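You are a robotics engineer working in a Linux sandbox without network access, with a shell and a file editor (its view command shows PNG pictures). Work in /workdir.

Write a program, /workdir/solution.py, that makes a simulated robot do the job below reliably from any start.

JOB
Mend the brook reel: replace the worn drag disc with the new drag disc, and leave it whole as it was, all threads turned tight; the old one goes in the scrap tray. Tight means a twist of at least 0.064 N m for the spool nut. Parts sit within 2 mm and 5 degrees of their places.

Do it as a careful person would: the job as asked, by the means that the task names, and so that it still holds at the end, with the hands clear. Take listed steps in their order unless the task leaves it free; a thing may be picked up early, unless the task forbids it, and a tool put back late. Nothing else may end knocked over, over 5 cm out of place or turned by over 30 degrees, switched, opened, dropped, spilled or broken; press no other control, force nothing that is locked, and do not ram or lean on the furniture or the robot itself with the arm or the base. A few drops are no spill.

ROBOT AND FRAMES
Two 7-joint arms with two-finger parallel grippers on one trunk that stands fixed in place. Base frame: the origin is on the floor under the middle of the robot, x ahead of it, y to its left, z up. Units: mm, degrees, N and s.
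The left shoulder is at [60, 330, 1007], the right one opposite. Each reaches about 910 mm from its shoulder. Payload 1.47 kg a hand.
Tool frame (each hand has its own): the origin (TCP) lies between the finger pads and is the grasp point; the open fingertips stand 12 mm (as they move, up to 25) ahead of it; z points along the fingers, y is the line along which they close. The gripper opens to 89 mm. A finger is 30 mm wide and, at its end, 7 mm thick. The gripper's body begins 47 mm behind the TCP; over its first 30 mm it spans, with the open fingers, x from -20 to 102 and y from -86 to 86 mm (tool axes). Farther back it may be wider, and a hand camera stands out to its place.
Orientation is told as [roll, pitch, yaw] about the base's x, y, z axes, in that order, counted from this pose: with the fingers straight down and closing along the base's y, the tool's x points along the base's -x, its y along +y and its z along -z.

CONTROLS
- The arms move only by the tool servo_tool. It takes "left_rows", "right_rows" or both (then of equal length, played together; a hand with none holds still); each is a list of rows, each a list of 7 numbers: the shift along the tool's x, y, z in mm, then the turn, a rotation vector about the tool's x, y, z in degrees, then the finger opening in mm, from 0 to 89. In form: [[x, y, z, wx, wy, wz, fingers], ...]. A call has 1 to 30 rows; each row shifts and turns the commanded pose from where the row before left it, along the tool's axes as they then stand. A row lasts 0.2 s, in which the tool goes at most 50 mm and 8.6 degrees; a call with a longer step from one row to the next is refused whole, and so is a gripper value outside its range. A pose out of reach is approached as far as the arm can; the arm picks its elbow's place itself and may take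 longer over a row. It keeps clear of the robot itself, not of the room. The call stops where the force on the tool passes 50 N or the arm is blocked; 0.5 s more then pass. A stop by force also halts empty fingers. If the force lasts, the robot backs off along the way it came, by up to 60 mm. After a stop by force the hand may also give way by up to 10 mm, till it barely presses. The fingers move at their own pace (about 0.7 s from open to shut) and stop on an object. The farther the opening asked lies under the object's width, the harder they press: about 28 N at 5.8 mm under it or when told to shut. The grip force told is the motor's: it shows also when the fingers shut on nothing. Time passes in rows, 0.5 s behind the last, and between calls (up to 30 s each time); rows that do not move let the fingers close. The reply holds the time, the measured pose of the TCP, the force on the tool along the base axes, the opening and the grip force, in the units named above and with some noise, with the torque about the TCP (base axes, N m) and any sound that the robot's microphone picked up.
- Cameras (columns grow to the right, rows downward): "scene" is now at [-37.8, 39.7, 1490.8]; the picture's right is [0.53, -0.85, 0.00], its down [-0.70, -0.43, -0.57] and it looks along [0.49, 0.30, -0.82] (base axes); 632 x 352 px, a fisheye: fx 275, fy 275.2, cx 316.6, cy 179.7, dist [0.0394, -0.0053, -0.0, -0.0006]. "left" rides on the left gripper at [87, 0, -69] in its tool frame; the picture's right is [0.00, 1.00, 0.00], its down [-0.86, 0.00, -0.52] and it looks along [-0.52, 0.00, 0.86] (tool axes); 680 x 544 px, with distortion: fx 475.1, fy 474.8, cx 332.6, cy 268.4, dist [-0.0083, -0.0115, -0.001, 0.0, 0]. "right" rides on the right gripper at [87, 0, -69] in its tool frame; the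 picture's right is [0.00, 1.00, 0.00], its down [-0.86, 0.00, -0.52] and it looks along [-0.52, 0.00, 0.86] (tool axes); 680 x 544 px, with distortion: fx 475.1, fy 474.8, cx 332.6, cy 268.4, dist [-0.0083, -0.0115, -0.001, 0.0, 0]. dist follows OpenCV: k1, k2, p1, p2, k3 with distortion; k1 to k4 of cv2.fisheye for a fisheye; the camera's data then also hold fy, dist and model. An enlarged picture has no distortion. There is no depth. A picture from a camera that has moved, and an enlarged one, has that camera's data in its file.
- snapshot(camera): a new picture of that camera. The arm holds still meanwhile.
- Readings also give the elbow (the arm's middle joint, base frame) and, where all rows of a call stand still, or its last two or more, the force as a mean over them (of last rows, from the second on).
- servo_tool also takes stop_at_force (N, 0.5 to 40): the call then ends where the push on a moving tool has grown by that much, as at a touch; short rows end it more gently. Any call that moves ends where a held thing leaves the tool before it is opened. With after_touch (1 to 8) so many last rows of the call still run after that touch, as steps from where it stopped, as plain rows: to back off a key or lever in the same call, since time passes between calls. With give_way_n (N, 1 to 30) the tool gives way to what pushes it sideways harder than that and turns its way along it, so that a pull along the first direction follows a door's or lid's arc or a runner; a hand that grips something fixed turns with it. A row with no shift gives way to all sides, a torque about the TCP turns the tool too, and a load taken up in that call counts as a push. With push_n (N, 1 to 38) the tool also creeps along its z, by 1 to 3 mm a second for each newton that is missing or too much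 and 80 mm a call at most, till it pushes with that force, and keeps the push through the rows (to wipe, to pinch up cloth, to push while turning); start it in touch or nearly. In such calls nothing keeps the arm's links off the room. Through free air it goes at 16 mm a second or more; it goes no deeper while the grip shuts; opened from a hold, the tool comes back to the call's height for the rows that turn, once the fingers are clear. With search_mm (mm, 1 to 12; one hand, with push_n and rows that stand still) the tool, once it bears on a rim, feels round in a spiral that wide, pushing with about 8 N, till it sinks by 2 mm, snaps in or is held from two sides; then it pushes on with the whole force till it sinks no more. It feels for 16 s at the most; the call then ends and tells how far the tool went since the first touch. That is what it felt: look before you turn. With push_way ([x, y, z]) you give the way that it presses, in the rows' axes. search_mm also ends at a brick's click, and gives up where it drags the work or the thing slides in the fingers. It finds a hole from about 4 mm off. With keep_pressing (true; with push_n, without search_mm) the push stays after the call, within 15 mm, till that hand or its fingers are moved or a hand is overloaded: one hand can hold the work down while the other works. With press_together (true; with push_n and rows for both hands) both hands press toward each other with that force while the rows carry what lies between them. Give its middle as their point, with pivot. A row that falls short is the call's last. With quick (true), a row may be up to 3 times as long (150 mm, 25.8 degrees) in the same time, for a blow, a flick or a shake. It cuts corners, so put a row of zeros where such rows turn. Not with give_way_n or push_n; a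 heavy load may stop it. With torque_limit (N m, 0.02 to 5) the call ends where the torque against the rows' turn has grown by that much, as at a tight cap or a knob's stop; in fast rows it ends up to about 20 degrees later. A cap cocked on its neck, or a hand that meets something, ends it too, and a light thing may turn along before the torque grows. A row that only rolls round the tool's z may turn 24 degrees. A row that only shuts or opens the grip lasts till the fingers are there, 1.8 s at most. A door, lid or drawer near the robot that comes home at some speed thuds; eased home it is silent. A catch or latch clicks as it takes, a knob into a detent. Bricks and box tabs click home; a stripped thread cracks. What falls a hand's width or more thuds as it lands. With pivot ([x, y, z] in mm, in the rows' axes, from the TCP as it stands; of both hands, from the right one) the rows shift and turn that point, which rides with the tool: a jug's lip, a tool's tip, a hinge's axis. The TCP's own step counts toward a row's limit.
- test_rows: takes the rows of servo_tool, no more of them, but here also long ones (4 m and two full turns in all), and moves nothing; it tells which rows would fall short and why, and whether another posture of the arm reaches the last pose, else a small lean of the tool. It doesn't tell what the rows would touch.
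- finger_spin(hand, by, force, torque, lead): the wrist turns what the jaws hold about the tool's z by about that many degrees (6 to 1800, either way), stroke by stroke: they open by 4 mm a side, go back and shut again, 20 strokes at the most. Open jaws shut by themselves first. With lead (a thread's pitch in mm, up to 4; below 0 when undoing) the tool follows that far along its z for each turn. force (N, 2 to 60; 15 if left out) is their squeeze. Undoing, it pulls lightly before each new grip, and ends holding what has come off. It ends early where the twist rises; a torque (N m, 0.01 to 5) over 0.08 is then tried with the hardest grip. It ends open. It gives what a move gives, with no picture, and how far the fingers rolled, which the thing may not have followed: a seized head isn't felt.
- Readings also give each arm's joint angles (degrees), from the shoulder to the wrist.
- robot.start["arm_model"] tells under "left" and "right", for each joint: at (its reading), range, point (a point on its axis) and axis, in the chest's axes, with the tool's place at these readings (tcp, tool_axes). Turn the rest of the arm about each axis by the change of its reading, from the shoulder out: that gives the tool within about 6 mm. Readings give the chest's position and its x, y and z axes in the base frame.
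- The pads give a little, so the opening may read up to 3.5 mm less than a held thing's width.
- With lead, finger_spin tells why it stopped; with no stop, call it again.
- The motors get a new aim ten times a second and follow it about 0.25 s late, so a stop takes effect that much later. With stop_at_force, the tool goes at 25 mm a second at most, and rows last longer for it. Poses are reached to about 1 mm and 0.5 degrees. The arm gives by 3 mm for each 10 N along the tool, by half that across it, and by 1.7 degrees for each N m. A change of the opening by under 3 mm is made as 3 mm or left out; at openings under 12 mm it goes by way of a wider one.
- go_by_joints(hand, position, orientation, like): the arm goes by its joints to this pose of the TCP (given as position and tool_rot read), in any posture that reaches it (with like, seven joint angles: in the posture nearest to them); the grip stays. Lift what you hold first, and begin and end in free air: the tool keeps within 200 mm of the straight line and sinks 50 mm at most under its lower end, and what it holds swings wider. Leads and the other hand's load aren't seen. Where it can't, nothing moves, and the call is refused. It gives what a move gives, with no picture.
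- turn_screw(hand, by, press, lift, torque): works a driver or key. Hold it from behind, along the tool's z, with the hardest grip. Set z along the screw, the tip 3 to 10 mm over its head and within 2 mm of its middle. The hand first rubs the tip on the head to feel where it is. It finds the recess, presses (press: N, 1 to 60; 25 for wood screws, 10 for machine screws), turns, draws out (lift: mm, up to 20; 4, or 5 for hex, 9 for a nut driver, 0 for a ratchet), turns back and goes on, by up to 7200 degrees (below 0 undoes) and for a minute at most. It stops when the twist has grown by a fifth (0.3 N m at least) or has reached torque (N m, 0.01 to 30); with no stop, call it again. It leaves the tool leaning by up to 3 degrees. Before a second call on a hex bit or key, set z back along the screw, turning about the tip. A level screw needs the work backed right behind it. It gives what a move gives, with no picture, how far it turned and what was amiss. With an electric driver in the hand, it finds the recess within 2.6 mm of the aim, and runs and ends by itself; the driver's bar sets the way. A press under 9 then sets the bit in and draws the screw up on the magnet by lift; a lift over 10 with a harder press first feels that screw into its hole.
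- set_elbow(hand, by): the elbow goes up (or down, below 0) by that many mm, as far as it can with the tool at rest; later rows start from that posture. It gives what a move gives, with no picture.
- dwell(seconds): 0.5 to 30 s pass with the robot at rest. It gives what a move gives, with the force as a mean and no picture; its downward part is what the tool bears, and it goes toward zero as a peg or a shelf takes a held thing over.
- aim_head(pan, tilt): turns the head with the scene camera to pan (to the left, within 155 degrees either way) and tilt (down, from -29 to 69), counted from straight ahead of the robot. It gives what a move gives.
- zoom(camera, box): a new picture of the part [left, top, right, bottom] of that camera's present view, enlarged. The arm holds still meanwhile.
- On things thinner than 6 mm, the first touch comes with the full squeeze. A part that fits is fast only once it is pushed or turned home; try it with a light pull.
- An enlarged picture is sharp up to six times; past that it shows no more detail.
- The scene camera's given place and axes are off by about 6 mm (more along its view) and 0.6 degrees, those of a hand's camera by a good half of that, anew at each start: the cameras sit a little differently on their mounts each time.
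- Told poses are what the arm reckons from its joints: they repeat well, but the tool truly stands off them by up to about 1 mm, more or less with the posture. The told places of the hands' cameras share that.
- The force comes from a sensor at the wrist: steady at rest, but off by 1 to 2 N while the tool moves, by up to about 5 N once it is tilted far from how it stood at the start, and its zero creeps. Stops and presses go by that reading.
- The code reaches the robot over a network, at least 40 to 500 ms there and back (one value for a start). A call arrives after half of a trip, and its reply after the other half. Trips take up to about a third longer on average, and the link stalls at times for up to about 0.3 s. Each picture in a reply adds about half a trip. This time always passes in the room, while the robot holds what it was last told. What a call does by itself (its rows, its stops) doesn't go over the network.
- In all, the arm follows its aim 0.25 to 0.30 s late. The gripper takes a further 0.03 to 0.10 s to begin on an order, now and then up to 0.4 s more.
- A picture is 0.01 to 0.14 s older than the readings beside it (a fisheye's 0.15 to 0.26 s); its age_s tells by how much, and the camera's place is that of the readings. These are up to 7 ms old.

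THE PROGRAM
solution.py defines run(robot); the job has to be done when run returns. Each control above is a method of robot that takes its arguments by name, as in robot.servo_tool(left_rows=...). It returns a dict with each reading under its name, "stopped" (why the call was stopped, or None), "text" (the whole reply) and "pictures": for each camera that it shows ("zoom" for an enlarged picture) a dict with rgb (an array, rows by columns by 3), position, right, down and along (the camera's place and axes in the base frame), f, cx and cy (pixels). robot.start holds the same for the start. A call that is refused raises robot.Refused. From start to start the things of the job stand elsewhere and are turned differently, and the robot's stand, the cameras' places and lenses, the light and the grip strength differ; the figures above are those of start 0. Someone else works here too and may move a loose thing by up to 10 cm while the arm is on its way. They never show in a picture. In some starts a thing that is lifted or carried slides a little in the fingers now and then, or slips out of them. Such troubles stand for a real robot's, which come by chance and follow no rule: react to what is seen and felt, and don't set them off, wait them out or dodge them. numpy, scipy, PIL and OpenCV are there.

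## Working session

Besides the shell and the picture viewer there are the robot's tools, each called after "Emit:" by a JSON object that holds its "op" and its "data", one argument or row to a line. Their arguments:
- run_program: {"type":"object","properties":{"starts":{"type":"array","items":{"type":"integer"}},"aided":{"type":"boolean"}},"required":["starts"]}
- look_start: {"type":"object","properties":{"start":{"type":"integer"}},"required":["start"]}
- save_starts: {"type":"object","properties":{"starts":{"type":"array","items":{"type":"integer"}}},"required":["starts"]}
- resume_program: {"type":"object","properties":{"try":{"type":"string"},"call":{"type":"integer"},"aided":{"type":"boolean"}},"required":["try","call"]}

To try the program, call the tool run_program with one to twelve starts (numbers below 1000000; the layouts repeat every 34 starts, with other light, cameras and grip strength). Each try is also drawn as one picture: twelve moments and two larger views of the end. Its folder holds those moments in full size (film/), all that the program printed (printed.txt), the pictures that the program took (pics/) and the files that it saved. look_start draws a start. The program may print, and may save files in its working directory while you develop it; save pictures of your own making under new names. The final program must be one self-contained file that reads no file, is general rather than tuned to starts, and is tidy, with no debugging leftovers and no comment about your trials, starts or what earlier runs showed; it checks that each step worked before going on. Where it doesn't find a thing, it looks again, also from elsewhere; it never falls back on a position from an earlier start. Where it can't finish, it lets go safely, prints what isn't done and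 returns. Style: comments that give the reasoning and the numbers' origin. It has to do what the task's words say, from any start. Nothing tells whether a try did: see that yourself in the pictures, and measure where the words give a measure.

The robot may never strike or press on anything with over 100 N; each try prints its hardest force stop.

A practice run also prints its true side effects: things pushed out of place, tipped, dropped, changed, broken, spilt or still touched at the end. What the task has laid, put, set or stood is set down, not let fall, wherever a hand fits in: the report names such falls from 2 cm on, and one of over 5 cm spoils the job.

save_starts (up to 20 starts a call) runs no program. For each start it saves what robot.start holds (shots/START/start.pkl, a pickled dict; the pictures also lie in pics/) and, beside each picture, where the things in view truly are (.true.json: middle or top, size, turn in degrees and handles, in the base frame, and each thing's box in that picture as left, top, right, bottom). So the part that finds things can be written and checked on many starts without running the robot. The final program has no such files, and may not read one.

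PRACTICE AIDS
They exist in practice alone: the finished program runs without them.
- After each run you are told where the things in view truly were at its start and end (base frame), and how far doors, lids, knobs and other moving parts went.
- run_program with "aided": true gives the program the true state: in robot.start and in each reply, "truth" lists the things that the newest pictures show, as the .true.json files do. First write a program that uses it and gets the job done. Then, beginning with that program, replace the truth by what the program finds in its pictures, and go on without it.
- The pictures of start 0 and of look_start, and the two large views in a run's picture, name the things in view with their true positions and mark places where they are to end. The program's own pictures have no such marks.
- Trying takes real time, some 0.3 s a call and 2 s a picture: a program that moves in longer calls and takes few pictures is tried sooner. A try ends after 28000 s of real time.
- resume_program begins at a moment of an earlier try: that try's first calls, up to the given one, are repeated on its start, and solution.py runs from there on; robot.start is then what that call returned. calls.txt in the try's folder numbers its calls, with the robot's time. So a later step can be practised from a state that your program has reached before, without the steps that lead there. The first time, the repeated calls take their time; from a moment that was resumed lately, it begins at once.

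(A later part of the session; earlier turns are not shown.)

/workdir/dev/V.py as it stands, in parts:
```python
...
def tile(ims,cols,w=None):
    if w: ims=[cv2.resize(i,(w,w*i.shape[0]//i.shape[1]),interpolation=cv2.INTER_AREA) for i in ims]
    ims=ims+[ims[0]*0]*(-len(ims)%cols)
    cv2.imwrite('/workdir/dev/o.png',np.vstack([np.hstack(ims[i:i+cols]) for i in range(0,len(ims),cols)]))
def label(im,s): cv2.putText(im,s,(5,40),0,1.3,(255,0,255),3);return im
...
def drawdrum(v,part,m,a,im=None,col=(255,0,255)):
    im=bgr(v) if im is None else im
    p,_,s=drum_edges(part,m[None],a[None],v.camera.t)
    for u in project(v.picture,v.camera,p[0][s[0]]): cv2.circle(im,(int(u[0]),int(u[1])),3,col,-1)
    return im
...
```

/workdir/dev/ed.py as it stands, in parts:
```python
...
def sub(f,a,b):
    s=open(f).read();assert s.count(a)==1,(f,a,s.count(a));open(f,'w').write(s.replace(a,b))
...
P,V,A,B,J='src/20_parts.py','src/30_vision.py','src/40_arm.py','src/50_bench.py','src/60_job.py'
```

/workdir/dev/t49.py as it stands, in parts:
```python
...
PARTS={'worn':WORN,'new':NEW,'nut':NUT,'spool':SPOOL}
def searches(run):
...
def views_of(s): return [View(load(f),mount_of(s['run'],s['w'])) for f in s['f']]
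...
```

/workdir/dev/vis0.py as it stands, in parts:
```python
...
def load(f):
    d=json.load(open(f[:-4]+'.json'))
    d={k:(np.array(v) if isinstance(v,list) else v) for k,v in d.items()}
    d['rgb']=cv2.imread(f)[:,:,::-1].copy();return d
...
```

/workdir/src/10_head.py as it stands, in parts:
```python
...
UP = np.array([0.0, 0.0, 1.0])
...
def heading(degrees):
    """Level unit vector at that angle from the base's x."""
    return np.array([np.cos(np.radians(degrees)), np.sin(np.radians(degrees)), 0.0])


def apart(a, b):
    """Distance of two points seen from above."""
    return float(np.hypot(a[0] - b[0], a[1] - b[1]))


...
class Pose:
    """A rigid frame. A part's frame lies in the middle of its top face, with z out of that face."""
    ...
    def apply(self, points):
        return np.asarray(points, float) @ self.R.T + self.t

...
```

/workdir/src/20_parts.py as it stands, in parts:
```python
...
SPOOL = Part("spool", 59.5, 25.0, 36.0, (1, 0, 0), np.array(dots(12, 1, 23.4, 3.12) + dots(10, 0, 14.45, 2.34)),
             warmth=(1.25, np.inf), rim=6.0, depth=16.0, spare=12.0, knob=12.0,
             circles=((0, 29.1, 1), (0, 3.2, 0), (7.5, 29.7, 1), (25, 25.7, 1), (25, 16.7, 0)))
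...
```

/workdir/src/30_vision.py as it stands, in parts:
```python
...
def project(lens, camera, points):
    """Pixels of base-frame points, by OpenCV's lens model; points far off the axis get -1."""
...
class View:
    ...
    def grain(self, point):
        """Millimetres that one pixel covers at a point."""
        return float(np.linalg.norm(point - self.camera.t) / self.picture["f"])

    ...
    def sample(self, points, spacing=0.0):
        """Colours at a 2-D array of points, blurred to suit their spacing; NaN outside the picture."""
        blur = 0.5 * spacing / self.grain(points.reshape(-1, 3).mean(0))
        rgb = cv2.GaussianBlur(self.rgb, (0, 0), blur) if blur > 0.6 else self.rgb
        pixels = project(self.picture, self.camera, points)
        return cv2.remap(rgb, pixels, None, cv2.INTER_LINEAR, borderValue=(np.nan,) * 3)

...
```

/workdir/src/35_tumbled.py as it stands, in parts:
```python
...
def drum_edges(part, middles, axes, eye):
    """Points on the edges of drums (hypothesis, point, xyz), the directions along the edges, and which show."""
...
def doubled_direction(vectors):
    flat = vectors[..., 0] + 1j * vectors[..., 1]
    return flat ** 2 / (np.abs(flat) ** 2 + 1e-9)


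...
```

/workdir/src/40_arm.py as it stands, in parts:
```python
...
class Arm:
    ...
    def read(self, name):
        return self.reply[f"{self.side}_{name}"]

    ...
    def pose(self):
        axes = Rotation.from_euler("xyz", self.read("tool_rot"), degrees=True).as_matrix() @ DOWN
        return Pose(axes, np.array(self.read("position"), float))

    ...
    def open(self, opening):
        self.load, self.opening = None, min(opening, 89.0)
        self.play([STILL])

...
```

```bash
cd /workdir; cat dev/t49.py; cat dev/ed.py; cat dev/V.py; cat dev/lab3.py; cat dev/hook.py; cat build.sh
```

```text
exec(open('/workdir/dev/V.py').read())
import re
from multiprocessing import Pool
cv2.setNumThreads(1)
PARTS={'worn':WORN,'new':NEW,'nut':NUT,'spool':SPOOL}
def searches(run):
    L=open(f'/workdir/runs/{run}/log.txt').read().split('\n');c=callpics(run);T={};out=[];cur=None
    worker=[l for l in L if l.startswith('> sight_spool')][0].split()[2]
    for l in L:
        if 'TRUE' in l:
            for s in l.strip()[5:].split('; '):
                k=re.match(r'(\D+?) (-?\d.*)',s);T[k[1]]=np.array(k[2].split(),float)
        m=re.match(r'> search (\w+) (\w+) \[(.*)\]',l)
        if m: cur=dict(run=run,w=1 if m[1]==worker else 2,part=m[2],pt=np.array(m[3].split(),float),f=[])
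        m=re.match(r'    #(\d+) zoom',l)
        if m and cur: cur['f'].append(c[int(m[1])]);cur['call']=int(m[1])
        if l.startswith('< search') and cur:
            cur['T']=dict(T);cur['truth']=T.get({'worn':'worn drag disc','new':'new drag disc','nut':'spool nut','spool':'reel spool'}[cur['part']]);out.append(cur);cur=None
    return out
def views_of(s): return [View(load(f),mount_of(s['run'],s['w'])) for f in s['f']]
def work(s):
    s['pt'][2]=730.3;s['res']=[(a,b.R,b.t) for a,b in fit_drum(views_of(s),PARTS[s['part']],s['pt'],40)];return s
if __name__=='__main__':
    S=[]
    for d in sorted(glob.glob('/workdir/runs/02[234]_start*')): S+=searches(os.path.basename(d))
    print(len(S));keep=[]
    for s in S:
        if not any(k['run']==s['run'] and k['part']==s['part'] and apart(k['pt'],s['pt'])<20 and np.allclose(k['truth'][:3],s['truth'][:3],atol=4) and abs(k['truth'][4]-s['truth'][4])<10 for k in keep): keep.append(s)
    print(len(keep))
    with Pool(2) as P: R=P.map(work,keep)
    pickle.dump(R,open('/workdir/dev/searches.pkl','wb'))
import re
def sub(f,a,b):
    s=open(f).read();assert s.count(a)==1,(f,a,s.count(a));open(f,'w').write(s.replace(a,b))
def func(f,name,new,ind='    '):
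    s=open(f).read()
    m=re.search(r'^%sdef %s\(.*?(?=^\n(?:%s(?:def |# ----|@)|\n\S)|\Z)'%(ind,name,ind),s,re.S|re.M);assert m,name
    e=m.end()
    if not new and s[e:e+1]=='\n': e+=1
    open(f,'w').write(s[:m.start()]+new+s[e:])
P,V,A,B,J='src/20_parts.py','src/30_vision.py','src/40_arm.py','src/50_bench.py','src/60_job.py'
import sys,glob,json,time,os
sys.path.insert(0,'/workdir/dev')
from vis0 import load
from mont import mont
for _f in sorted(glob.glob('/workdir/src/*.py')): exec(compile(open(_f).read(),_f,'exec'))
np.set_printoptions(precision=2,suppress=True,linewidth=200)
I=Pose(np.eye(3),np.zeros(3))
def bgr(v): return np.clip(v.rgb,0,255).astype(np.uint8)[:,:,::-1].copy()
def dotsat(v,P,im,col=(255,0,255)):
    for u in project(v.picture,v.camera,np.array(P)): cv2.circle(im,(int(u[0]*8),int(u[1]*8)),8,col,-1,cv2.LINE_AA,3)
    return im
def draw(v,part,pose,col=(255,0,255),im=None):
    im=bgr(v) if im is None else im
    r,o=ring_points(part,1.0,pose.inverse().apply(v.camera.t));return dotsat(v,pose.apply(np.c_[r[:,:2]+o*r[:,2:3],0*r[:,0]]),im,col)
import pickle
def drops():
    D=[]
    for f in sorted(glob.glob('/workdir/runs/019*/drop*.pkl')):
        d=pickle.load(open(f,'rb'));d['file']=f.split('/')[-2][9:]+'/'+f[-5]
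        d['P']={p.name:p for p in(NUT,SPOOL,NEW,WORN)}[d['part']];m=Pose(*d['mount']);d['views']=[View(p,m) for p in d['pics']];d['ov']=View(d['over'],m)
        if d['truth']['centre'][2]>700:D.append(d)
    return D
def tile(ims,cols,w=None):
    if w: ims=[cv2.resize(i,(w,w*i.shape[0]//i.shape[1]),interpolation=cv2.INTER_AREA) for i in ims]
    ims=ims+[ims[0]*0]*(-len(ims)%cols)
    cv2.imwrite('/workdir/dev/o.png',np.vstack([np.hstack(ims[i:i+cols]) for i in range(0,len(ims),cols)]))
def label(im,s): cv2.putText(im,s,(5,40),0,1.3,(255,0,255),3);return im
def runpics(run):
    return {int(os.path.basename(f).split('_')[0]):f for f in sorted(glob.glob(f'/workdir/runs/{run}/pics/*.png')) if not os.path.basename(f).startswith('000')}
def remount(run,y):
    fs=runpics(run);z=[k for k in fs if 'zoom' in fs[k] and k<34][-6:];S=[]
    for k in z:
        v=View(load(fs[k]),I)
        for g in spot(v,SPOOL,upright((710,y,766)),15,1):
            p,s=fit([v],SPOOL,upright(g.t,-130),True,True)
            if s>0.5:S.append((v,p))
    return calibrate(S,upright((710,y,766),S[0][1].yaw))
def midpoint(v,z):
    c=v.camera;p=v.picture;d=c.R@np.array([(340-p['cx'])/p['f'],(272-p['cy'])/p['f'],1]);return c.t+d*(z-c.t[2])/d[2]
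def drawdrum(v,part,m,a,im=None,col=(255,0,255)):
    im=bgr(v) if im is None else im
    p,_,s=drum_edges(part,m[None],a[None],v.camera.t)
    for u in project(v.picture,v.camera,p[0][s[0]]): cv2.circle(im,(int(u[0]),int(u[1])),3,col,-1)
    return im
def callpics(run):
    """my call number -> picture file"""
    import re
    calls=[int(m) for m in re.findall(r'#(\d+) (?:zoom|snapshot) real',open(f'/workdir/runs/{run}/log.txt').read())]
    return dict(zip(calls,[f for k,f in sorted(runpics(run).items())]))
def mount_of(run,which=1):
    import re
    L=[l for l in open(f'/workdir/runs/{run}/log.txt') if l.startswith('< calibrate')]
    a,b=re.findall(r'\[([^\]]*)\]',L[which])[:2]
    return Pose(from_rotvec(np.array(b.split(),float)/10),np.array(a.split(),float))

import sys as _sys
_play=Arm.play;_left=[3];_rng=np.random.default_rng()
def _dplay(self,rows,**guard):
    names=[_sys._getframe(k).f_code.co_name for k in range(1,5)]
    if self.load and _left[0] and 'carry' in names and len(rows)>1 and _rng.random()<0.2:
        _left[0]-=1;part=self.load;k=int(_rng.integers(0,len(rows)));keep=self.opening
        print('DROP',part.name[:9],'call',_n[0]+1);_w('! DROP '+part.name)
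        r=[[float(v) for v in (*row[:6],keep if i<k else part.width+4)] for i,row in enumerate(rows[:k+3])]
        self.robot.servo_tool(**{f"{self.side}_rows":r})
        return _play(self,[STILL]*2)
    return _play(self,rows,**guard)
Arm.play=_dplay
_sd=Mender.spool_fitted;_once=[_rng.random()<0.4]
def _sf(self,part,pose):
    ok=_sd(self,part,pose)
    if ok and _once[0]:
        _once[0]=False;print('TWIST');_w('! TWIST');self.turn_spool(pose.spun(_rng.choice([-9,9])))
    return ok
Mender.spool_fitted=_sf


# ======== development logging ========
import time as _time, traceback as _tb
_t0=_time.time();_L=open('log.txt','w');_R=[None];_prev={};_n=[0]
np.set_printoptions(precision=1,suppress=True,linewidth=250)
def _f(x):
    if isinstance(x,Pose): return 'P(%.1f %.1f %.1f y%.1f t%.1f)'%(*x.t,x.yaw,x.tilt)
    if isinstance(x,Part): return x.name.split()[0] if x is not NUT else 'nut'
    if isinstance(x,Arm): return x.side
    if isinstance(x,View): return 'V'
    if isinstance(x,(float,np.floating)): return '%.2f'%x
    if isinstance(x,np.ndarray): return str(x) if x.size<5 else 'A'
    if isinstance(x,(list,tuple)): return '['+' '.join(_f(v) for v in x)+']'
    if callable(x): return getattr(x,'__name__','f')
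    return str(x)
def _w(s): _L.write(s+'\n');_L.flush()
class _Robot:
    def __init__(s,r): s._r=r;s.start=r.start;s.Refused=r.Refused
    def __getattr__(s,name):
        def call(**kw):
            rep=getattr(s._r,name)(**kw);_n[0]+=1
            side=kw.get('hand') or kw.get('camera') or ('left' if 'left_rows' in kw else 'right' if 'right_rows' in kw else _R[0]);_R[0]=side
            ex=[l[:110] for l in rep['text'].split('\n') if l and not l.startswith(('left_','right_','chest','head','time_s','right joints','left joints'))] if name not in('zoom','snapshot') else ''
            tr=[]
            for t in rep.get('truth',[]):
                if 'size' in t and any(n in t['name'] for n in('spool','disc','frame','tray')):
                    v=' '.join('%d'%x for x in (*(t.get('centre') or t['top']),t['yaw'],t.get('tilt',0)))
                    key=t['name']+str('top' in t)
                    if _prev.get(key)!=v: tr.append(t['name']+' '+v)
                    _prev[key]=v
            rows=kw.get(side+'_rows')
            if 'time_s' not in rep:_w('    #%d %s real %d'%(_n[0],name,_time.time()-_t0))
            else:_w('    #%d %s t%.1f %s %s %s %s F%s T%s w%s/%s J7 %d %s'%(_n[0],name[:5],rep['time_s'],side[0],'' if rows is None else 'n%d %s'%(len(rows),np.sum(rows,0)[:6]),rep[side+'_position'],rep[side+'_tool_rot'],rep[side+'_contact_force'],rep[side+'_torque'][2],rep[side+'_width'],rep[side+'_grasp_force'],rep[side+'_joint angles'][6],ex or ''))
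            if tr:_w('      TRUE '+'; '.join(tr))
            return rep
        return call
def _wrap(owner,name,enter=True):
    g=owner[name] if isinstance(owner,dict) else getattr(owner,name)
    def h(*a,**k):
        b=a if isinstance(owner,dict) else a[1:]
        if enter:_w('> %s %s'%(name,' '.join(_f(x) for x in b)))
        try: r=g(*a,**k)
        except Exception as e:
            _w('! %s %r'%(name,e));raise
        if not enter or r is not None:_w('< %s %s = %s'%(name,'' if enter else ' '.join(_f(x) for x in b[1:]),_f(r)))
        return r
    h.__name__=name
    if isinstance(owner,dict): owner[name]=h
    else: setattr(owner,name,h)
for _m in [k for c in (Bench,Mender) for k,v in vars(c).items() if callable(v) and k not in('__init__','level','nearest_arm','travel','sweep','steps','on_spindle','reel_yaw','draw_back','let_go','next_stroke','grip_pose','stroke_start','tray_arm','overview','relief','sightings','spool_turn','clear_of_reel')]: _wrap(Mender,_m)
for _m in('fit','find_tray','foot_direction'): _wrap(globals(),_m,False)
_cal=calibrate
def calibrate(*a,**k):
    r=_cal(*a,**k);_w('< calibrate %s %s %s %.3f'%(r[0].t,np.round(to_rotvec(r[0].R)*10,1),_f(r[1]),r[2]));return r
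_run=run
def run(robot):
    try:_run(_Robot(robot))
    except Exception:
        _w(_tb.format_exc());print(_tb.format_exc()[-600:])
    print('real s',int(_time.time()-_t0),'cpu',int(_time.process_time()))
#!/bin/bash
cd /workdir; cat src/*.py > solution.py
[ "$1" = dev ] && cat dev/hook.py >> solution.py
python3 -m py_compile solution.py && wc -l solution.py
```

```bash
cd /workdir; cat > dev/t50.py <<'E'
exec(open('/workdir/dev/t49.py').read().split("if __name__")[0])
S=pickle.load(open('/workdir/dev/searches.pkl','rb'))
def mid_true(s):
    return s['truth'][:3]
rows=[]
for i,s in enumerate(S):
    part=PARTS[s['part']];tr=s['truth']
    res=[(a,Pose(R,t)) for a,R,t in s['res']]
    def d(p): return np.linalg.norm(p.apply((0,0,-part.height/2))-tr[:3]-.5)
    tp=[(a,p) for a,p in res if d(p)<(9 if part is SPOOL else 5)]
    fp=[(a,p) for a,p in res if d(p)>14]
    inn=apart(tr,s['pt'])<42 and tr[2]>700
    rows.append((s['part'],inn,max([a for a,_ in tp],default=0),max([a for a,_ in fp],default=0),i,s['run'],tr))
for part in PARTS:
    print(part,'TRUE',sorted(round(r[2],2) for r in rows if r[0]==part and r[1]))
    print(part,'FALSE',sorted(round(r[3],2) for r in rows if r[0]==part)[-25:])
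for r in rows:
    if r[1] and r[2]<0.53 or r[3]>0.47: print(r[0],r[1],'%.2f %.2f'%r[2:4],r[4],r[5],r[6])
E
python3 dev/t50.py
```

```text
worn TRUE [0.32, 0.49, 0.5, 0.56, 0.83]
worn FALSE [0.24, 0.24, 0.25, 0.32, 0.33, 0.33, 0.34, 0.36, 0.37, 0.38, 0.38, 0.38, 0.39, 0.4, 0.43, 0.44, 0.46, 0.48, 0.49, 0.68, 0.71, 0.71, 0.72]
new TRUE [0, 0, 0.5, 0.51, 0.51, 0.51, 0.54, 0.57, 0.57, 0.73, 0.81, 0.81]
new FALSE [0.37, 0.37, 0.37, 0.38, 0.38, 0.38, 0.38, 0.39, 0.4, 0.4, 0.41, 0.42, 0.43, 0.43, 0.43, 0.44, 0.45, 0.45, 0.46, 0.46, 0.48, 0.49, 0.61, 0.61, 0.63]
nut TRUE [0.64, 0.67, 0.7, 0.73, 0.74, 0.74, 0.74, 0.75, 0.75, 0.75, 0.76, 0.77, 0.79, 0.87, 0.87, 0.87, 0.88, 0.89]
nut FALSE [0.24, 0.25, 0.27, 0.27, 0.28, 0.28, 0.28, 0.28, 0.29, 0.29, 0.29, 0.29, 0.3, 0.32, 0.32, 0.32, 0.32, 0.34, 0.36, 0.37, 0.37, 0.37, 0.38, 0.38, 0.38]
spool TRUE [0.37, 0.39, 0.43, 0.47, 0.63, 0.66, 0.7, 0.72, 0.74]
spool FALSE [0.28, 0.28, 0.3, 0.3, 0.31, 0.31, 0.31, 0.31, 0.31, 0.32, 0.32, 0.32, 0.32, 0.32, 0.33, 0.33, 0.33, 0.34, 0.34, 0.35, 0.35, 0.35, 0.35, 0.36, 0.38]
new True 0.51 0.29 0 022_start0 [ 598. -116.  745.   98.   90.]
new True 0.50 0.28 5 022_start6 [597. 156. 745.  86.  90.]
new False 0.00 0.48 13 022_start6 [597. 156. 745.  86.  90.]
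worn True 0.32 0.46 23 023_start24 [711.  95. 746. -86.   0.]
worn False 0.00 0.68 24 023_start24 [711.  95. 746. -86.   0.]
worn True 0.50 0.43 28 023_start30 [710. -55. 746. -89.   0.]
worn False 0.00 0.72 29 023_start30 [710. -55. 746. -89.   0.]
new True 0.51 0.28 47 023_start32 [597. 154. 745.  88.  90.]
new False 0.00 0.61 48 023_start32 [597. 154. 745.  88.  90.]
spool True 0.39 0.26 94 023_start33 [ 615. -215.  760.   46.   77.]
new True 0.00 0.49 113 024_start37 [692. -54. 754. -32.  90.]
new False 0.00 0.63 115 024_start37 [692. -54. 754. -32.  90.]
new True 0.00 0.43 120 024_start37 [692. -54. 754. -32.  90.]
new True 0.51 0.46 121 024_start37 [692. -54. 754. -32.  90.]
new False 0.00 0.61 132 024_start37 [694. -55. 754. -45.  90.]
spool True 0.47 0.23 138 024_start39 [644.   8. 760. 161.  77.]
spool True 0.37 0.25 152 024_start39 [603. -18. 759. 158.  78.]
worn False 0.00 0.48 180 024_start48 [701. 121. 754. -81.  32.]
worn False 0.00 0.71 181 024_start48 [701. 121. 754. -81.  32.]
worn False 0.00 0.71 184 024_start54 [710. -56. 746. -89.   0.]
worn True 0.49 0.49 186 024_start54 [710. -56. 746. -89.   0.]
spool True 0.43 0.22 189 024_start67 [ 614. -279.  760.   -9.   77.]
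```

```bash
cd /workdir; cat > dev/t51.py <<'E'
exec(open('/workdir/dev/t49.py').read().split("if __name__")[0])
S=pickle.load(open('/workdir/dev/searches.pkl','rb'))
ims=[]
for i in map(int,sys.argv[1:]):
    s=S[i];part=PARTS[s['part']];a,R,t=max(s['res'],key=lambda r:r[0]);p=Pose(R,t)
    for v in views_of(s):
        ims.append(label(drawdrum(v,part,p.apply((0,0,-part.height/2)),R[:,2]),'%d %s %.2f'%(i,s['part'],a)))
tile(ims,6,320)
E
python3 dev/t51.py 13 48 115 132 113 120 121 24 94 152 189 138
```

```text
(no output)
```

View /workdir/dev/o.png

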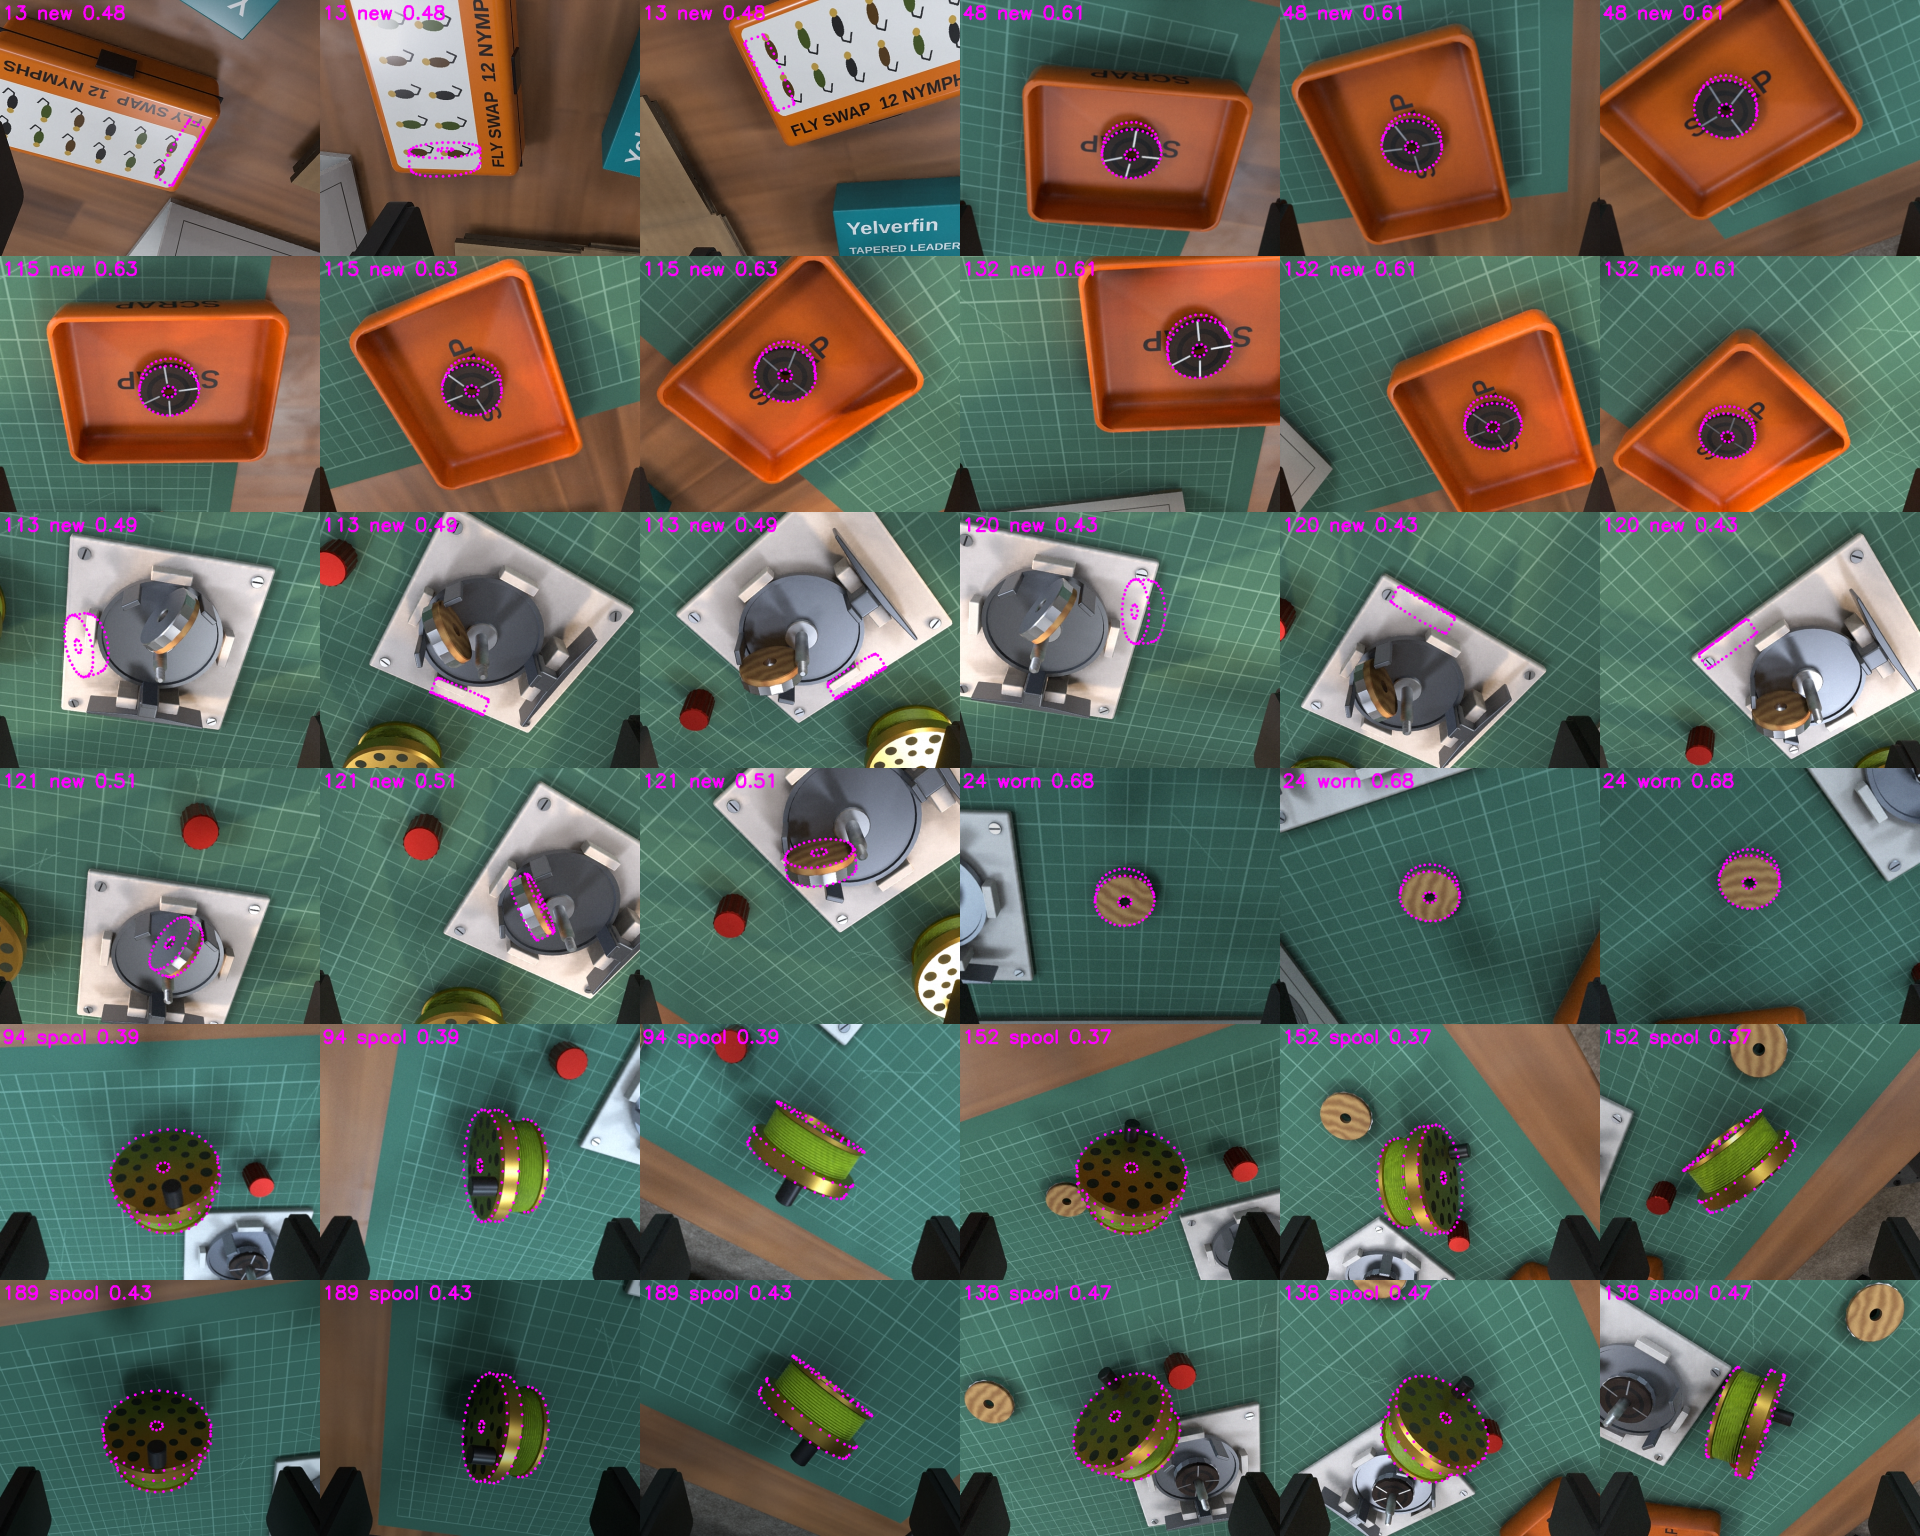

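```bash
cd /workdir; cat > dev/t52.py <<'E'
exec(open('/workdir/dev/t49.py').read().split("if __name__")[0])
S=pickle.load(open('/workdir/dev/searches.pkl','rb'))
def emap(rgb,blur,mode):
    g,c=mode
    rgb=128*(np.maximum(rgb,0)/128+0.02)**g/g
    down, across = np.nan_to_num(np.gradient(cv2.GaussianBlur(rgb, (0, 0), blur), axis=(0, 1)))
    doubled = np.sum((down - 1j * across) ** 2, axis=-1)
    return (doubled / (np.abs(doubled) + c / blur ** 2)).astype(np.complex64)
MODES=[(1,60),(1,30),(0.5,60),(0.5,30),(0.25,60),(0.25,100)]
def warm_share(view,part,pose):
    body=pose.apply([[r*part.width/2*heading(a)-UP*d*part.height for a in range(0,360,20) for r in(0.4,0.8)] for d in (0.1,0.3,0.5,0.7,0.9)])
    red,_,blue=np.moveaxis(view.sample(body),-1,0)
    return np.mean(red>1.4*blue)
def work(s):
    part=PARTS[s['part']];views=views_of(s);point=s['pt']
    res=[(a,Pose(R,t)) for a,R,t in s['res']]
    M=np.array([p.apply((0,0,-part.height/2)) for _,p in res]);Ax=np.array([p.R[:,2] for _,p in res])
    out=[]
    for mode in MODES:
        total=0
        for view in views:
            edges=emap(view.rgb,max(0.35/view.grain(point),1.0),mode)
            def sc(Ax):
                points, along, shown = drum_edges(part, M, Ax, view.camera.t)
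                pixels, ahead = (project(view.picture, view.camera, at) for at in (points, points + along))
                found = cv2.remap(edges.view(np.float32).reshape(*edges.shape, 2), pixels, None, cv2.INTER_LINEAR)
                match = (found.view(np.complex64)[..., 0] * doubled_direction(ahead - pixels).conj()).real
                return np.sum(match * shown, axis=1) / shown.sum(1)
            total=total+np.array([sc(Ax),sc(-Ax)])/3
        out.append(total.max(0))
    return np.array(out),np.array([[warm_share(v,part,p) for v in views] for _,p in res])
if __name__=='__main__':
    with Pool(2) as P: R=P.map(work,[s for s in S if s['res']])
    pickle.dump(R,open('dev/t52.pkl','wb'))
E
time python3 dev/t52.py
cat > dev/t53.py <<'E'
exec(open('/workdir/dev/t49.py').read().split("if __name__")[0])
S=[s for s in pickle.load(open('/workdir/dev/searches.pkl','rb')) if s['res']];R=pickle.load(open('dev/t52.pkl','rb'))
for name in PARTS:
  part=PARTS[name]
  for m in range(6):
    TP=[];FP=[];W=[];WF=[]
    for s,(sc,w) in zip(S,R):
        if s['part']!=name: continue
        mids=np.array([Pose(R_,t).apply((0,0,-part.height/2)) for _,R_,t in s['res']])
        d=np.linalg.norm(mids-s['truth'][:3]-.5,axis=1)
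        oth=np.min([np.linalg.norm(mids-v[:3],axis=1) for k,v in s['T'].items() if 'disc' in k],axis=0)
        tp=d<(9 if part is SPOOL else 5);fp=(d>14)&(oth>10)
        if tp.any(): k=np.argmax(np.where(tp,sc[m],-1));TP.append(sc[m][k]);W.append((round(float(sc[m][k]),2),int(s['truth'][4]),*w[k].round(2).tolist()))
        if fp.any(): k=np.argmax(np.where(fp,sc[m],-1));FP.append(sc[m][k]);WF.append((round(float(sc[m][k]),2),int(Pose(*s['res'][k][1:]).tilt),*w[k].round(2).tolist()))
    print(name,m,'T',np.sort(TP)[:7],'F',np.sort(FP)[-8:])
    if m==0: print('   ',sorted(W));print('   ',sorted(WF)[-12:])
E
python3 dev/t53.py
```

```text
worn 0 T [0.32 0.5  0.52 0.57 0.84] F [0.4  0.4  0.41 0.44 0.45 0.47 0.49 0.49]
    [(0.32, 0, 0.0, 0.0, 0.0), (0.5, 0, 0.0, 0.0, 0.0), (0.52, 0, 0.0, 0.0, 0.01), (0.57, 32, 0.01, 0.0, 0.0), (0.84, 180, 0.07, 0.04, 0.02)]
    [(0.37, 44, 0.0, 0.01, 0.68), (0.37, 90, 0.0, 0.0, 0.0), (0.38, 131, 1.0, 1.0, 1.0), (0.39, 63, 0.03, 0.04, 0.07), (0.4, 53, 0.0, 0.0, 0.0), (0.4, 95, 0.92, 0.99, 0.87), (0.41, 118, 0.28, 0.23, 0.16), (0.44, 55, 0.0, 0.0, 0.0), (0.45, 117, 0.0, 0.0, 0.0), (0.47, 53, 0.0, 0.0, 0.0), (0.49, 54, 0.0, 0.0, 0.0), (0.49, 121, 0.0, 1.0, 1.0)]
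worn 1 T [0.36 0.53 0.56 0.63 0.87] F [0.42 0.43 0.45 0.45 0.47 0.49 0.5  0.53]
worn 2 T [0.38 0.55 0.57 0.65 0.88] F [0.42 0.42 0.43 0.44 0.46 0.48 0.49 0.52]
worn 3 T [0.41 0.58 0.6  0.69 0.9 ] F [0.45 0.45 0.45 0.46 0.48 0.5  0.5  0.55]
worn 4 T [0.4  0.58 0.6  0.68 0.89] F [0.43 0.44 0.44 0.44 0.47 0.48 0.49 0.53]
worn 5 T [0.38 0.56 0.57 0.65 0.88] F [0.41 0.42 0.42 0.43 0.45 0.46 0.48 0.5 ]
new 0 T [0.53 0.54 0.54 0.55 0.56 0.58 0.58] F [0.44 0.45 0.45 0.47 0.47 0.48 0.5  0.5 ]
    [(0.53, 90, 0.91, 0.67, 0.03), (0.54, 90, 0.0, 0.04, 0.88), (0.54, 90, 0.01, 0.08, 0.89), (0.55, 90, 0.02, 0.56, 0.92), (0.56, 90, 0.4, 0.9, 0.67), (0.58, 90, 0.01, 0.06, 0.88), (0.58, 90, 0.93, 0.68, 0.03), (0.75, 180, 0.0, 0.0, 0.0), (0.81, 180, 0.0, 0.0, 0.0), (0.82, 180, 0.0, 0.0, 0.0)]
    [(0.42, 81, 0.08, 0.18, 0.02), (0.43, 81, 0.14, 0.04, 0.01), (0.43, 108, 0.0, 0.0, 0.0), (0.44, 97, 0.41, 0.0, 0.0), (0.44, 125, 0.0, 0.0, 0.0), (0.45, 95, 0.0, 0.0, 0.0), (0.45, 117, 0.0, 0.0, 0.0), (0.47, 119, 0.0, 0.0, 0.0), (0.47, 123, 0.0, 0.0, 0.0), (0.48, 68, 0.11, 0.2, 0.05), (0.5, 110, 0.82, 1.0, 0.91), (0.5, 126, 0.0, 0.0, 0.0)]
new 1 T [0.6  0.6  0.6  0.61 0.62 0.63 0.64] F [0.46 0.47 0.47 0.48 0.48 0.5  0.52 0.52]
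new 2 T [0.58 0.59 0.6  0.6  0.6  0.63 0.63] F [0.45 0.45 0.46 0.46 0.47 0.49 0.49 0.5 ]
new 3 T [0.63 0.65 0.65 0.65 0.65 0.67 0.69] F [0.47 0.47 0.48 0.48 0.5  0.5  0.51 0.53]
new 4 T [0.6  0.62 0.62 0.63 0.63 0.65 0.66] F [0.46 0.46 0.46 0.46 0.49 0.49 0.49 0.51]
new 5 T [0.56 0.57 0.57 0.58 0.59 0.61 0.62] F [0.43 0.44 0.44 0.45 0.47 0.47 0.48 0.48]
nut 0 T [0.53 0.65 0.69 0.71 0.74 0.74 0.75] F [0.35 0.37 0.37 0.37 0.38 0.38 0.38 0.38]
    [(0.53, 180, 0.93, 0.77, 0.99), (0.65, 91, 1.0, 1.0, 1.0), (0.69, 91, 1.0, 1.0, 1.0), (0.71, 90, 1.0, 0.98, 0.93), (0.74, 90, 1.0, 0.98, 1.0), (0.74, 90, 1.0, 0.99, 1.0), (0.75, 90, 1.0, 1.0, 1.0), (0.75, 90, 1.0, 1.0, 1.0), (0.76, 90, 0.99, 1.0, 1.0), (0.76, 90, 1.0, 0.98, 0.99), (0.76, 90, 1.0, 0.98, 1.0), (0.77, 90, 1.0, 0.96, 1.0), (0.78, 90, 1.0, 1.0, 1.0), (0.79, 90, 1.0, 0.99, 1.0), (0.88, 180, 0.92, 0.97, 0.9), (0.88, 180, 0.94, 0.96, 0.94), (0.88, 180, 1.0, 0.98, 1.0), (0.89, 180, 1.0, 0.99, 1.0), (0.9, 180, 0.99, 0.98, 0.98)]
    [(0.32, 63, 0.0, 0.0, 0.0), (0.32, 87, 0.0, 0.05, 0.57), (0.33, 27, 0.86, 0.77, 0.79), (0.33, 34, 0.0, 0.86, 0.0), (0.35, 66, 0.0, 0.74, 0.0), (0.37, 53, 0.0, 0.0, 0.51), (0.37, 53, 0.0, 0.0, 0.61), (0.37, 76, 0.0, 0.0, 0.0), (0.38, 23, 0.87, 0.52, 0.82), (0.38, 53, 0.0, 0.0, 0.11), (0.38, 55, 0.0, 0.0, 0.08), (0.38, 73, 0.0, 0.0, 0.0)]
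nut 1 T [0.57 0.71 0.73 0.77 0.79 0.79 0.79] F [0.39 0.39 0.39 0.39 0.4  0.4  0.4  0.41]
nut 2 T [0.57 0.74 0.75 0.8  0.8  0.81 0.81] F [0.37 0.37 0.37 0.38 0.38 0.38 0.39 0.41]
nut 3 T [0.6  0.78 0.78 0.82 0.83 0.83 0.83] F [0.39 0.39 0.4  0.4  0.4  0.4  0.41 0.43]
nut 4 T [0.59 0.77 0.78 0.81 0.82 0.83 0.83] F [0.37 0.38 0.38 0.38 0.38 0.38 0.39 0.43]
nut 5 T [0.57 0.74 0.76 0.8  0.81 0.81 0.81] F [0.35 0.35 0.36 0.36 0.37 0.37 0.37 0.4 ]
spool 0 T [0.22 0.37 0.39 0.45 0.48 0.64 0.67] F [0.33 0.34 0.34 0.35 0.35 0.35 0.36 0.37]
    [(0.22, 77, 0.83, 0.84, 0.71), (0.37, 78, 0.91, 0.92, 0.99), (0.39, 77, 0.83, 0.66, 0.96), (0.45, 77, 0.79, 0.89, 1.0), (0.48, 77, 0.87, 0.86, 1.0), (0.64, 166, 1.0, 1.0, 1.0), (0.67, 166, 1.0, 0.91, 1.0), (0.72, 166, 1.0, 1.0, 0.91), (0.73, 166, 1.0, 1.0, 1.0), (0.75, 166, 1.0, 0.92, 1.0)]
    [(0.32, 124, 0.0, 0.0, 0.0), (0.32, 127, 0.0, 0.0, 0.0), (0.33, 63, 0.0, 0.0, 0.0), (0.33, 74, 0.41, 0.01, 0.0), (0.33, 133, 1.0, 1.0, 0.97), (0.34, 12, 0.0, 0.0, 0.0), (0.34, 90, 0.38, 0.01, 0.0), (0.35, 14, 0.0, 0.0, 0.0), (0.35, 15, 0.0, 0.0, 0.0), (0.35, 69, 0.98, 0.98, 0.79), (0.36, 134, 1.0, 1.0, 0.98), (0.37, 13, 0.0, 0.0, 0.0)]
spool 1 T [0.26 0.43 0.45 0.53 0.55 0.73 0.74] F [0.37 0.37 0.38 0.38 0.38 0.39 0.39 0.41]
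spool 2 T [0.28 0.45 0.46 0.57 0.58 0.76 0.77] F [0.35 0.35 0.35 0.35 0.36 0.37 0.37 0.37]
spool 3 T [0.31 0.5  0.5  0.62 0.65 0.81 0.82] F [0.37 0.38 0.38 0.38 0.39 0.39 0.4  0.41]
spool 4 T [0.31 0.48 0.48 0.61 0.64 0.79 0.8 ] F [0.35 0.35 0.36 0.37 0.37 0.37 0.38 0.38]
spool 5 T [0.28 0.45 0.45 0.57 0.59 0.74 0.75] F [0.33 0.33 0.33 0.34 0.35 0.35 0.35 0.36]
real	0m56.029s
user	1m36.663s
sys	0m11.927s
```

```bash
cd /workdir; python3 - <<'E'
exec(open('dev/ed.py').read())
T='src/35_tumbled.py'
sub(T,'''    down, across = np.nan_to_num(np.gradient(cv2.GaussianBlur(rgb, (0, 0), blur), axis=(0, 1)))
    doubled''','''    tone = 144 * np.log(rgb + 16)       # as steep as the picture at mid grey, and steeper in the shade
    down, across = np.nan_to_num(np.gradient(cv2.GaussianBlur(tone, (0, 0), blur), axis=(0, 1)))
    doubled''')
E
cat > dev/t54.py <<'E'
exec(open('/workdir/dev/t49.py').read().split("if __name__")[0])
if __name__=='__main__':
    S=pickle.load(open('/workdir/dev/searches.pkl','rb'))
    with Pool(2) as P: R=P.map(work,S)
    pickle.dump(R,open('/workdir/dev/searches.pkl','wb'))
E
time python3 dev/t54.py; python3 dev/t50.py
```

```text
worn TRUE [0.54, 0.57, 0.62, 0.68, 0.89]
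worn FALSE [0.25, 0.31, 0.31, 0.35, 0.36, 0.36, 0.38, 0.39, 0.39, 0.4, 0.41, 0.42, 0.42, 0.46, 0.46, 0.46, 0.49, 0.5, 0.53, 0.76, 0.76, 0.76, 0.8]
new TRUE [0.52, 0.57, 0.58, 0.61, 0.62, 0.62, 0.63, 0.65, 0.66, 0.8, 0.86, 0.87]
new FALSE [0.39, 0.39, 0.4, 0.4, 0.4, 0.4, 0.42, 0.42, 0.42, 0.42, 0.43, 0.43, 0.44, 0.44, 0.45, 0.45, 0.45, 0.47, 0.47, 0.48, 0.49, 0.51, 0.75, 0.75, 0.76]
nut TRUE [0.77, 0.77, 0.82, 0.82, 0.83, 0.83, 0.83, 0.84, 0.84, 0.84, 0.84, 0.84, 0.85, 0.92, 0.93, 0.93, 0.93, 0.93]
nut FALSE [0.26, 0.28, 0.29, 0.3, 0.3, 0.3, 0.31, 0.31, 0.31, 0.33, 0.33, 0.34, 0.34, 0.34, 0.34, 0.34, 0.35, 0.36, 0.36, 0.37, 0.38, 0.38, 0.39, 0.4, 0.43]
spool TRUE [0.58, 0.6, 0.65, 0.66, 0.79, 0.79, 0.79, 0.8, 0.84]
spool FALSE [0.31, 0.31, 0.31, 0.32, 0.32, 0.32, 0.33, 0.33, 0.33, 0.33, 0.33, 0.33, 0.34, 0.34, 0.35, 0.35, 0.35, 0.35, 0.35, 0.35, 0.36, 0.37, 0.38, 0.38, 0.4]
new False 0.00 0.51 13 022_start6 [597. 156. 745.  86.  90.]
worn False 0.00 0.76 24 023_start24 [711.  95. 746. -86.   0.]
worn False 0.00 0.80 29 023_start30 [710. -55. 746. -89.   0.]
new False 0.00 0.75 48 023_start32 [597. 154. 745.  88.  90.]
new False 0.00 0.49 64 023_start32 [597. 154. 745.  88.  90.]
new True 0.52 0.48 113 024_start37 [692. -54. 754. -32.  90.]
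new False 0.00 0.76 115 024_start37 [692. -54. 754. -32.  90.]
new False 0.00 0.75 132 024_start37 [694. -55. 754. -45.  90.]
worn False 0.00 0.53 180 024_start48 [701. 121. 754. -81.  32.]
worn False 0.00 0.76 181 024_start48 [701. 121. 754. -81.  32.]
worn False 0.00 0.50 183 024_start54 [710. -56. 746. -89.   0.]
worn False 0.00 0.76 184 024_start54 [710. -56. 746. -89.   0.]
worn True 0.57 0.49 186 024_start54 [710. -56. 746. -89.   0.]
real	3m9.872s
user	6m5.333s
sys	0m3.764s
```

```bash
cd /workdir; grep -n -m3 "! \|DROP" runs/024_start67/log.txt | cut -c1-150; n=$(grep -n "^> pick .* spool" runs/024_start67/log.txt | head -1 | cut -d: -f1); sed -n "$((n-6)),$((n+26))p" runs/024_start67/log.txt | cut -c1-210; grep -m3 "^< calibrate" runs/024_start67/log.txt
```

```text
396:! DROP spool
400:! carry Mishap('the spool is not in the fingers')
401:! put_down Mishap('the spool is not in the fingers')
> to_side spool P(709.0 -157.2 766.2 y-128.1 t0.0) right
> to_mat spool P(709.0 -157.2 766.2 y-128.1 t0.0) right right
> free_place spool [ 709.  -157.2  766.2] right right
    #125 servo t199.0 r n4 [ 61.6 -46.  -88.9   0.4  -0.1   0. ] [641.8, -174.8, 941.5] [-0.1, 0.1, 0.9] F[-0.3, 0.2, -0.2] T0.01 w88.7/0.2 J7 -168 
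    #126 snapshot real 455
< free_place  = [703.6 -55.7 730.2]
> pick right spool P(709.0 -157.2 766.2 y-128.1 t0.0) 0.00
> reach_round right spool P(709.0 -157.2 771.5 y-0.2 t180.0) False
    #127 servo t200.7 r n4 [-67.4  17.2 122.2  -0.1  -0.1   1.1] [708.5, -157.1, 818.6] [-0.2, 0.2, -0.1] F[0.1, -0.1, -0.8] T-0.01 w71.6/0.1 J7 -167 
    #128 servo t201.7 r n2 [-0.5 -0.  25.1 -0.2 -0.2  0.1] [709.4, -156.8, 793.3] [0.3, -0.4, -0.6] F[0.3, 0.3, -0.3] T0.0 w71.6/0.1 J7 -168 
    #129 servo t204.1 r n9 [ 0.5 -0.5 21.8  0.3  0.4 -0.4] [708.6, -157.3, 772.1] [-0.2, 0.1, -0.1] F[0.0, 0.2, -0.3] T0.0 w71.6/0.1 J7 -168 
    #130 servo t205.3 r n2 [0. 0. 0. 0. 0. 0.] [708.5, -156.8, 772.3] [-0.1, 0.1, -0.1] F[0.2, 1.6, 0.0] T0.0 w60.1/24.1 J7 -168 
      TRUE reel spool 710 -156 759 -127 0
    #131 zoom real 467
< fit spool P(708.9 -156.6 766.4 y-128.1 t0.6) = [P(709.4 -157.6 766.2 y-127.1 t0.6) 0.95]
> put_down right [703.6 -55.7 730.2] A
> carry right [703.6 -55.7 755.3] A
    #132 servo t206.9 r n4 [  0.1  -0.1 -36.1   0.    0.    0. ] [708.8, -157.8, 808.3] [-0.2, 0.1, -0.1] F[-0.1, 0.0, -1.0] T-0.01 w60.1/25.0 J7 -168 
      TRUE reel spool 710 -157 795 -127 1
! DROP spool
    #133 servo t208.1 r n3 [ 2.  61.9 -0.3 -0.1 -0.  -4.9] [704.9, -96.3, 808.2] [-0.2, 0.1, 4.7] F[0.1, -0.2, -0.6] T-0.01 w63.5/0.0 J7 -167 
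      TRUE reel spool 710 -156 759 -127 0
    #134 servo t209.3 r n2 [0. 0. 0. 0. 0. 0.] [704.7, -95.9, 808.1] [-0.1, 0.1, 4.7] F[0.3, 0.0, 0.1] T0.01 w49.6/0.0 J7 -167 
! carry Mishap('the spool is not in the fingers')
! put_down Mishap('the spool is not in the fingers')
! to_mat Mishap('the spool is not in the fingers')
! to_side Mishap('the spool is not in the fingers')
    #135 servo t210.3 r n1 [0. 0. 0. 0. 0. 0.] [704.7, -95.9, 808.1] [-0.1, 0.1, 4.7] F[0.4, 0.0, 0.0] T0.0 w71.6/0.1 J7 -167 
    #136 servo t211.4 r n2 [  0.   -0.  -11.1   0.    0.    0. ] [704.7, -95.9, 819.5] [-0.1, 0.1, 4.7] F[0.0, -0.1, -0.8] T0.0 w71.6/0.1 J7 -166 
> locate spool choose_arm
> study right spool P(704.7 -95.9 755.2 y-0.0 t0.0)
    #137 servo t212.4 r n2 [ -7.9 -29.  -20.7  -0.1  -0.1  -1.2] [715.4, -124.6, 840.5] [-0.1, 0.1, 5.7] F[0.2, -0.1, -0.6] T0.0 w88.3/0.0 J7 -170 
    #138 zoom real 479
< calibrate [-3.  -1.7 -0.9] [1.7 1.5 3.2] P(709.7 -156.8 761.3 y-130.4 t0.0) 0.077
< calibrate [-3.1  0.9 -5.1] [1.7 1.7 3.2] P(709.7 -156.8 766.2 y-130.4 t0.0) 0.078
< calibrate [-3.3 -1.7  0.9] [-1.9 -2.6  4.7] P(709.7 -156.8 766.2 y-130.4 t0.0) 0.136
```

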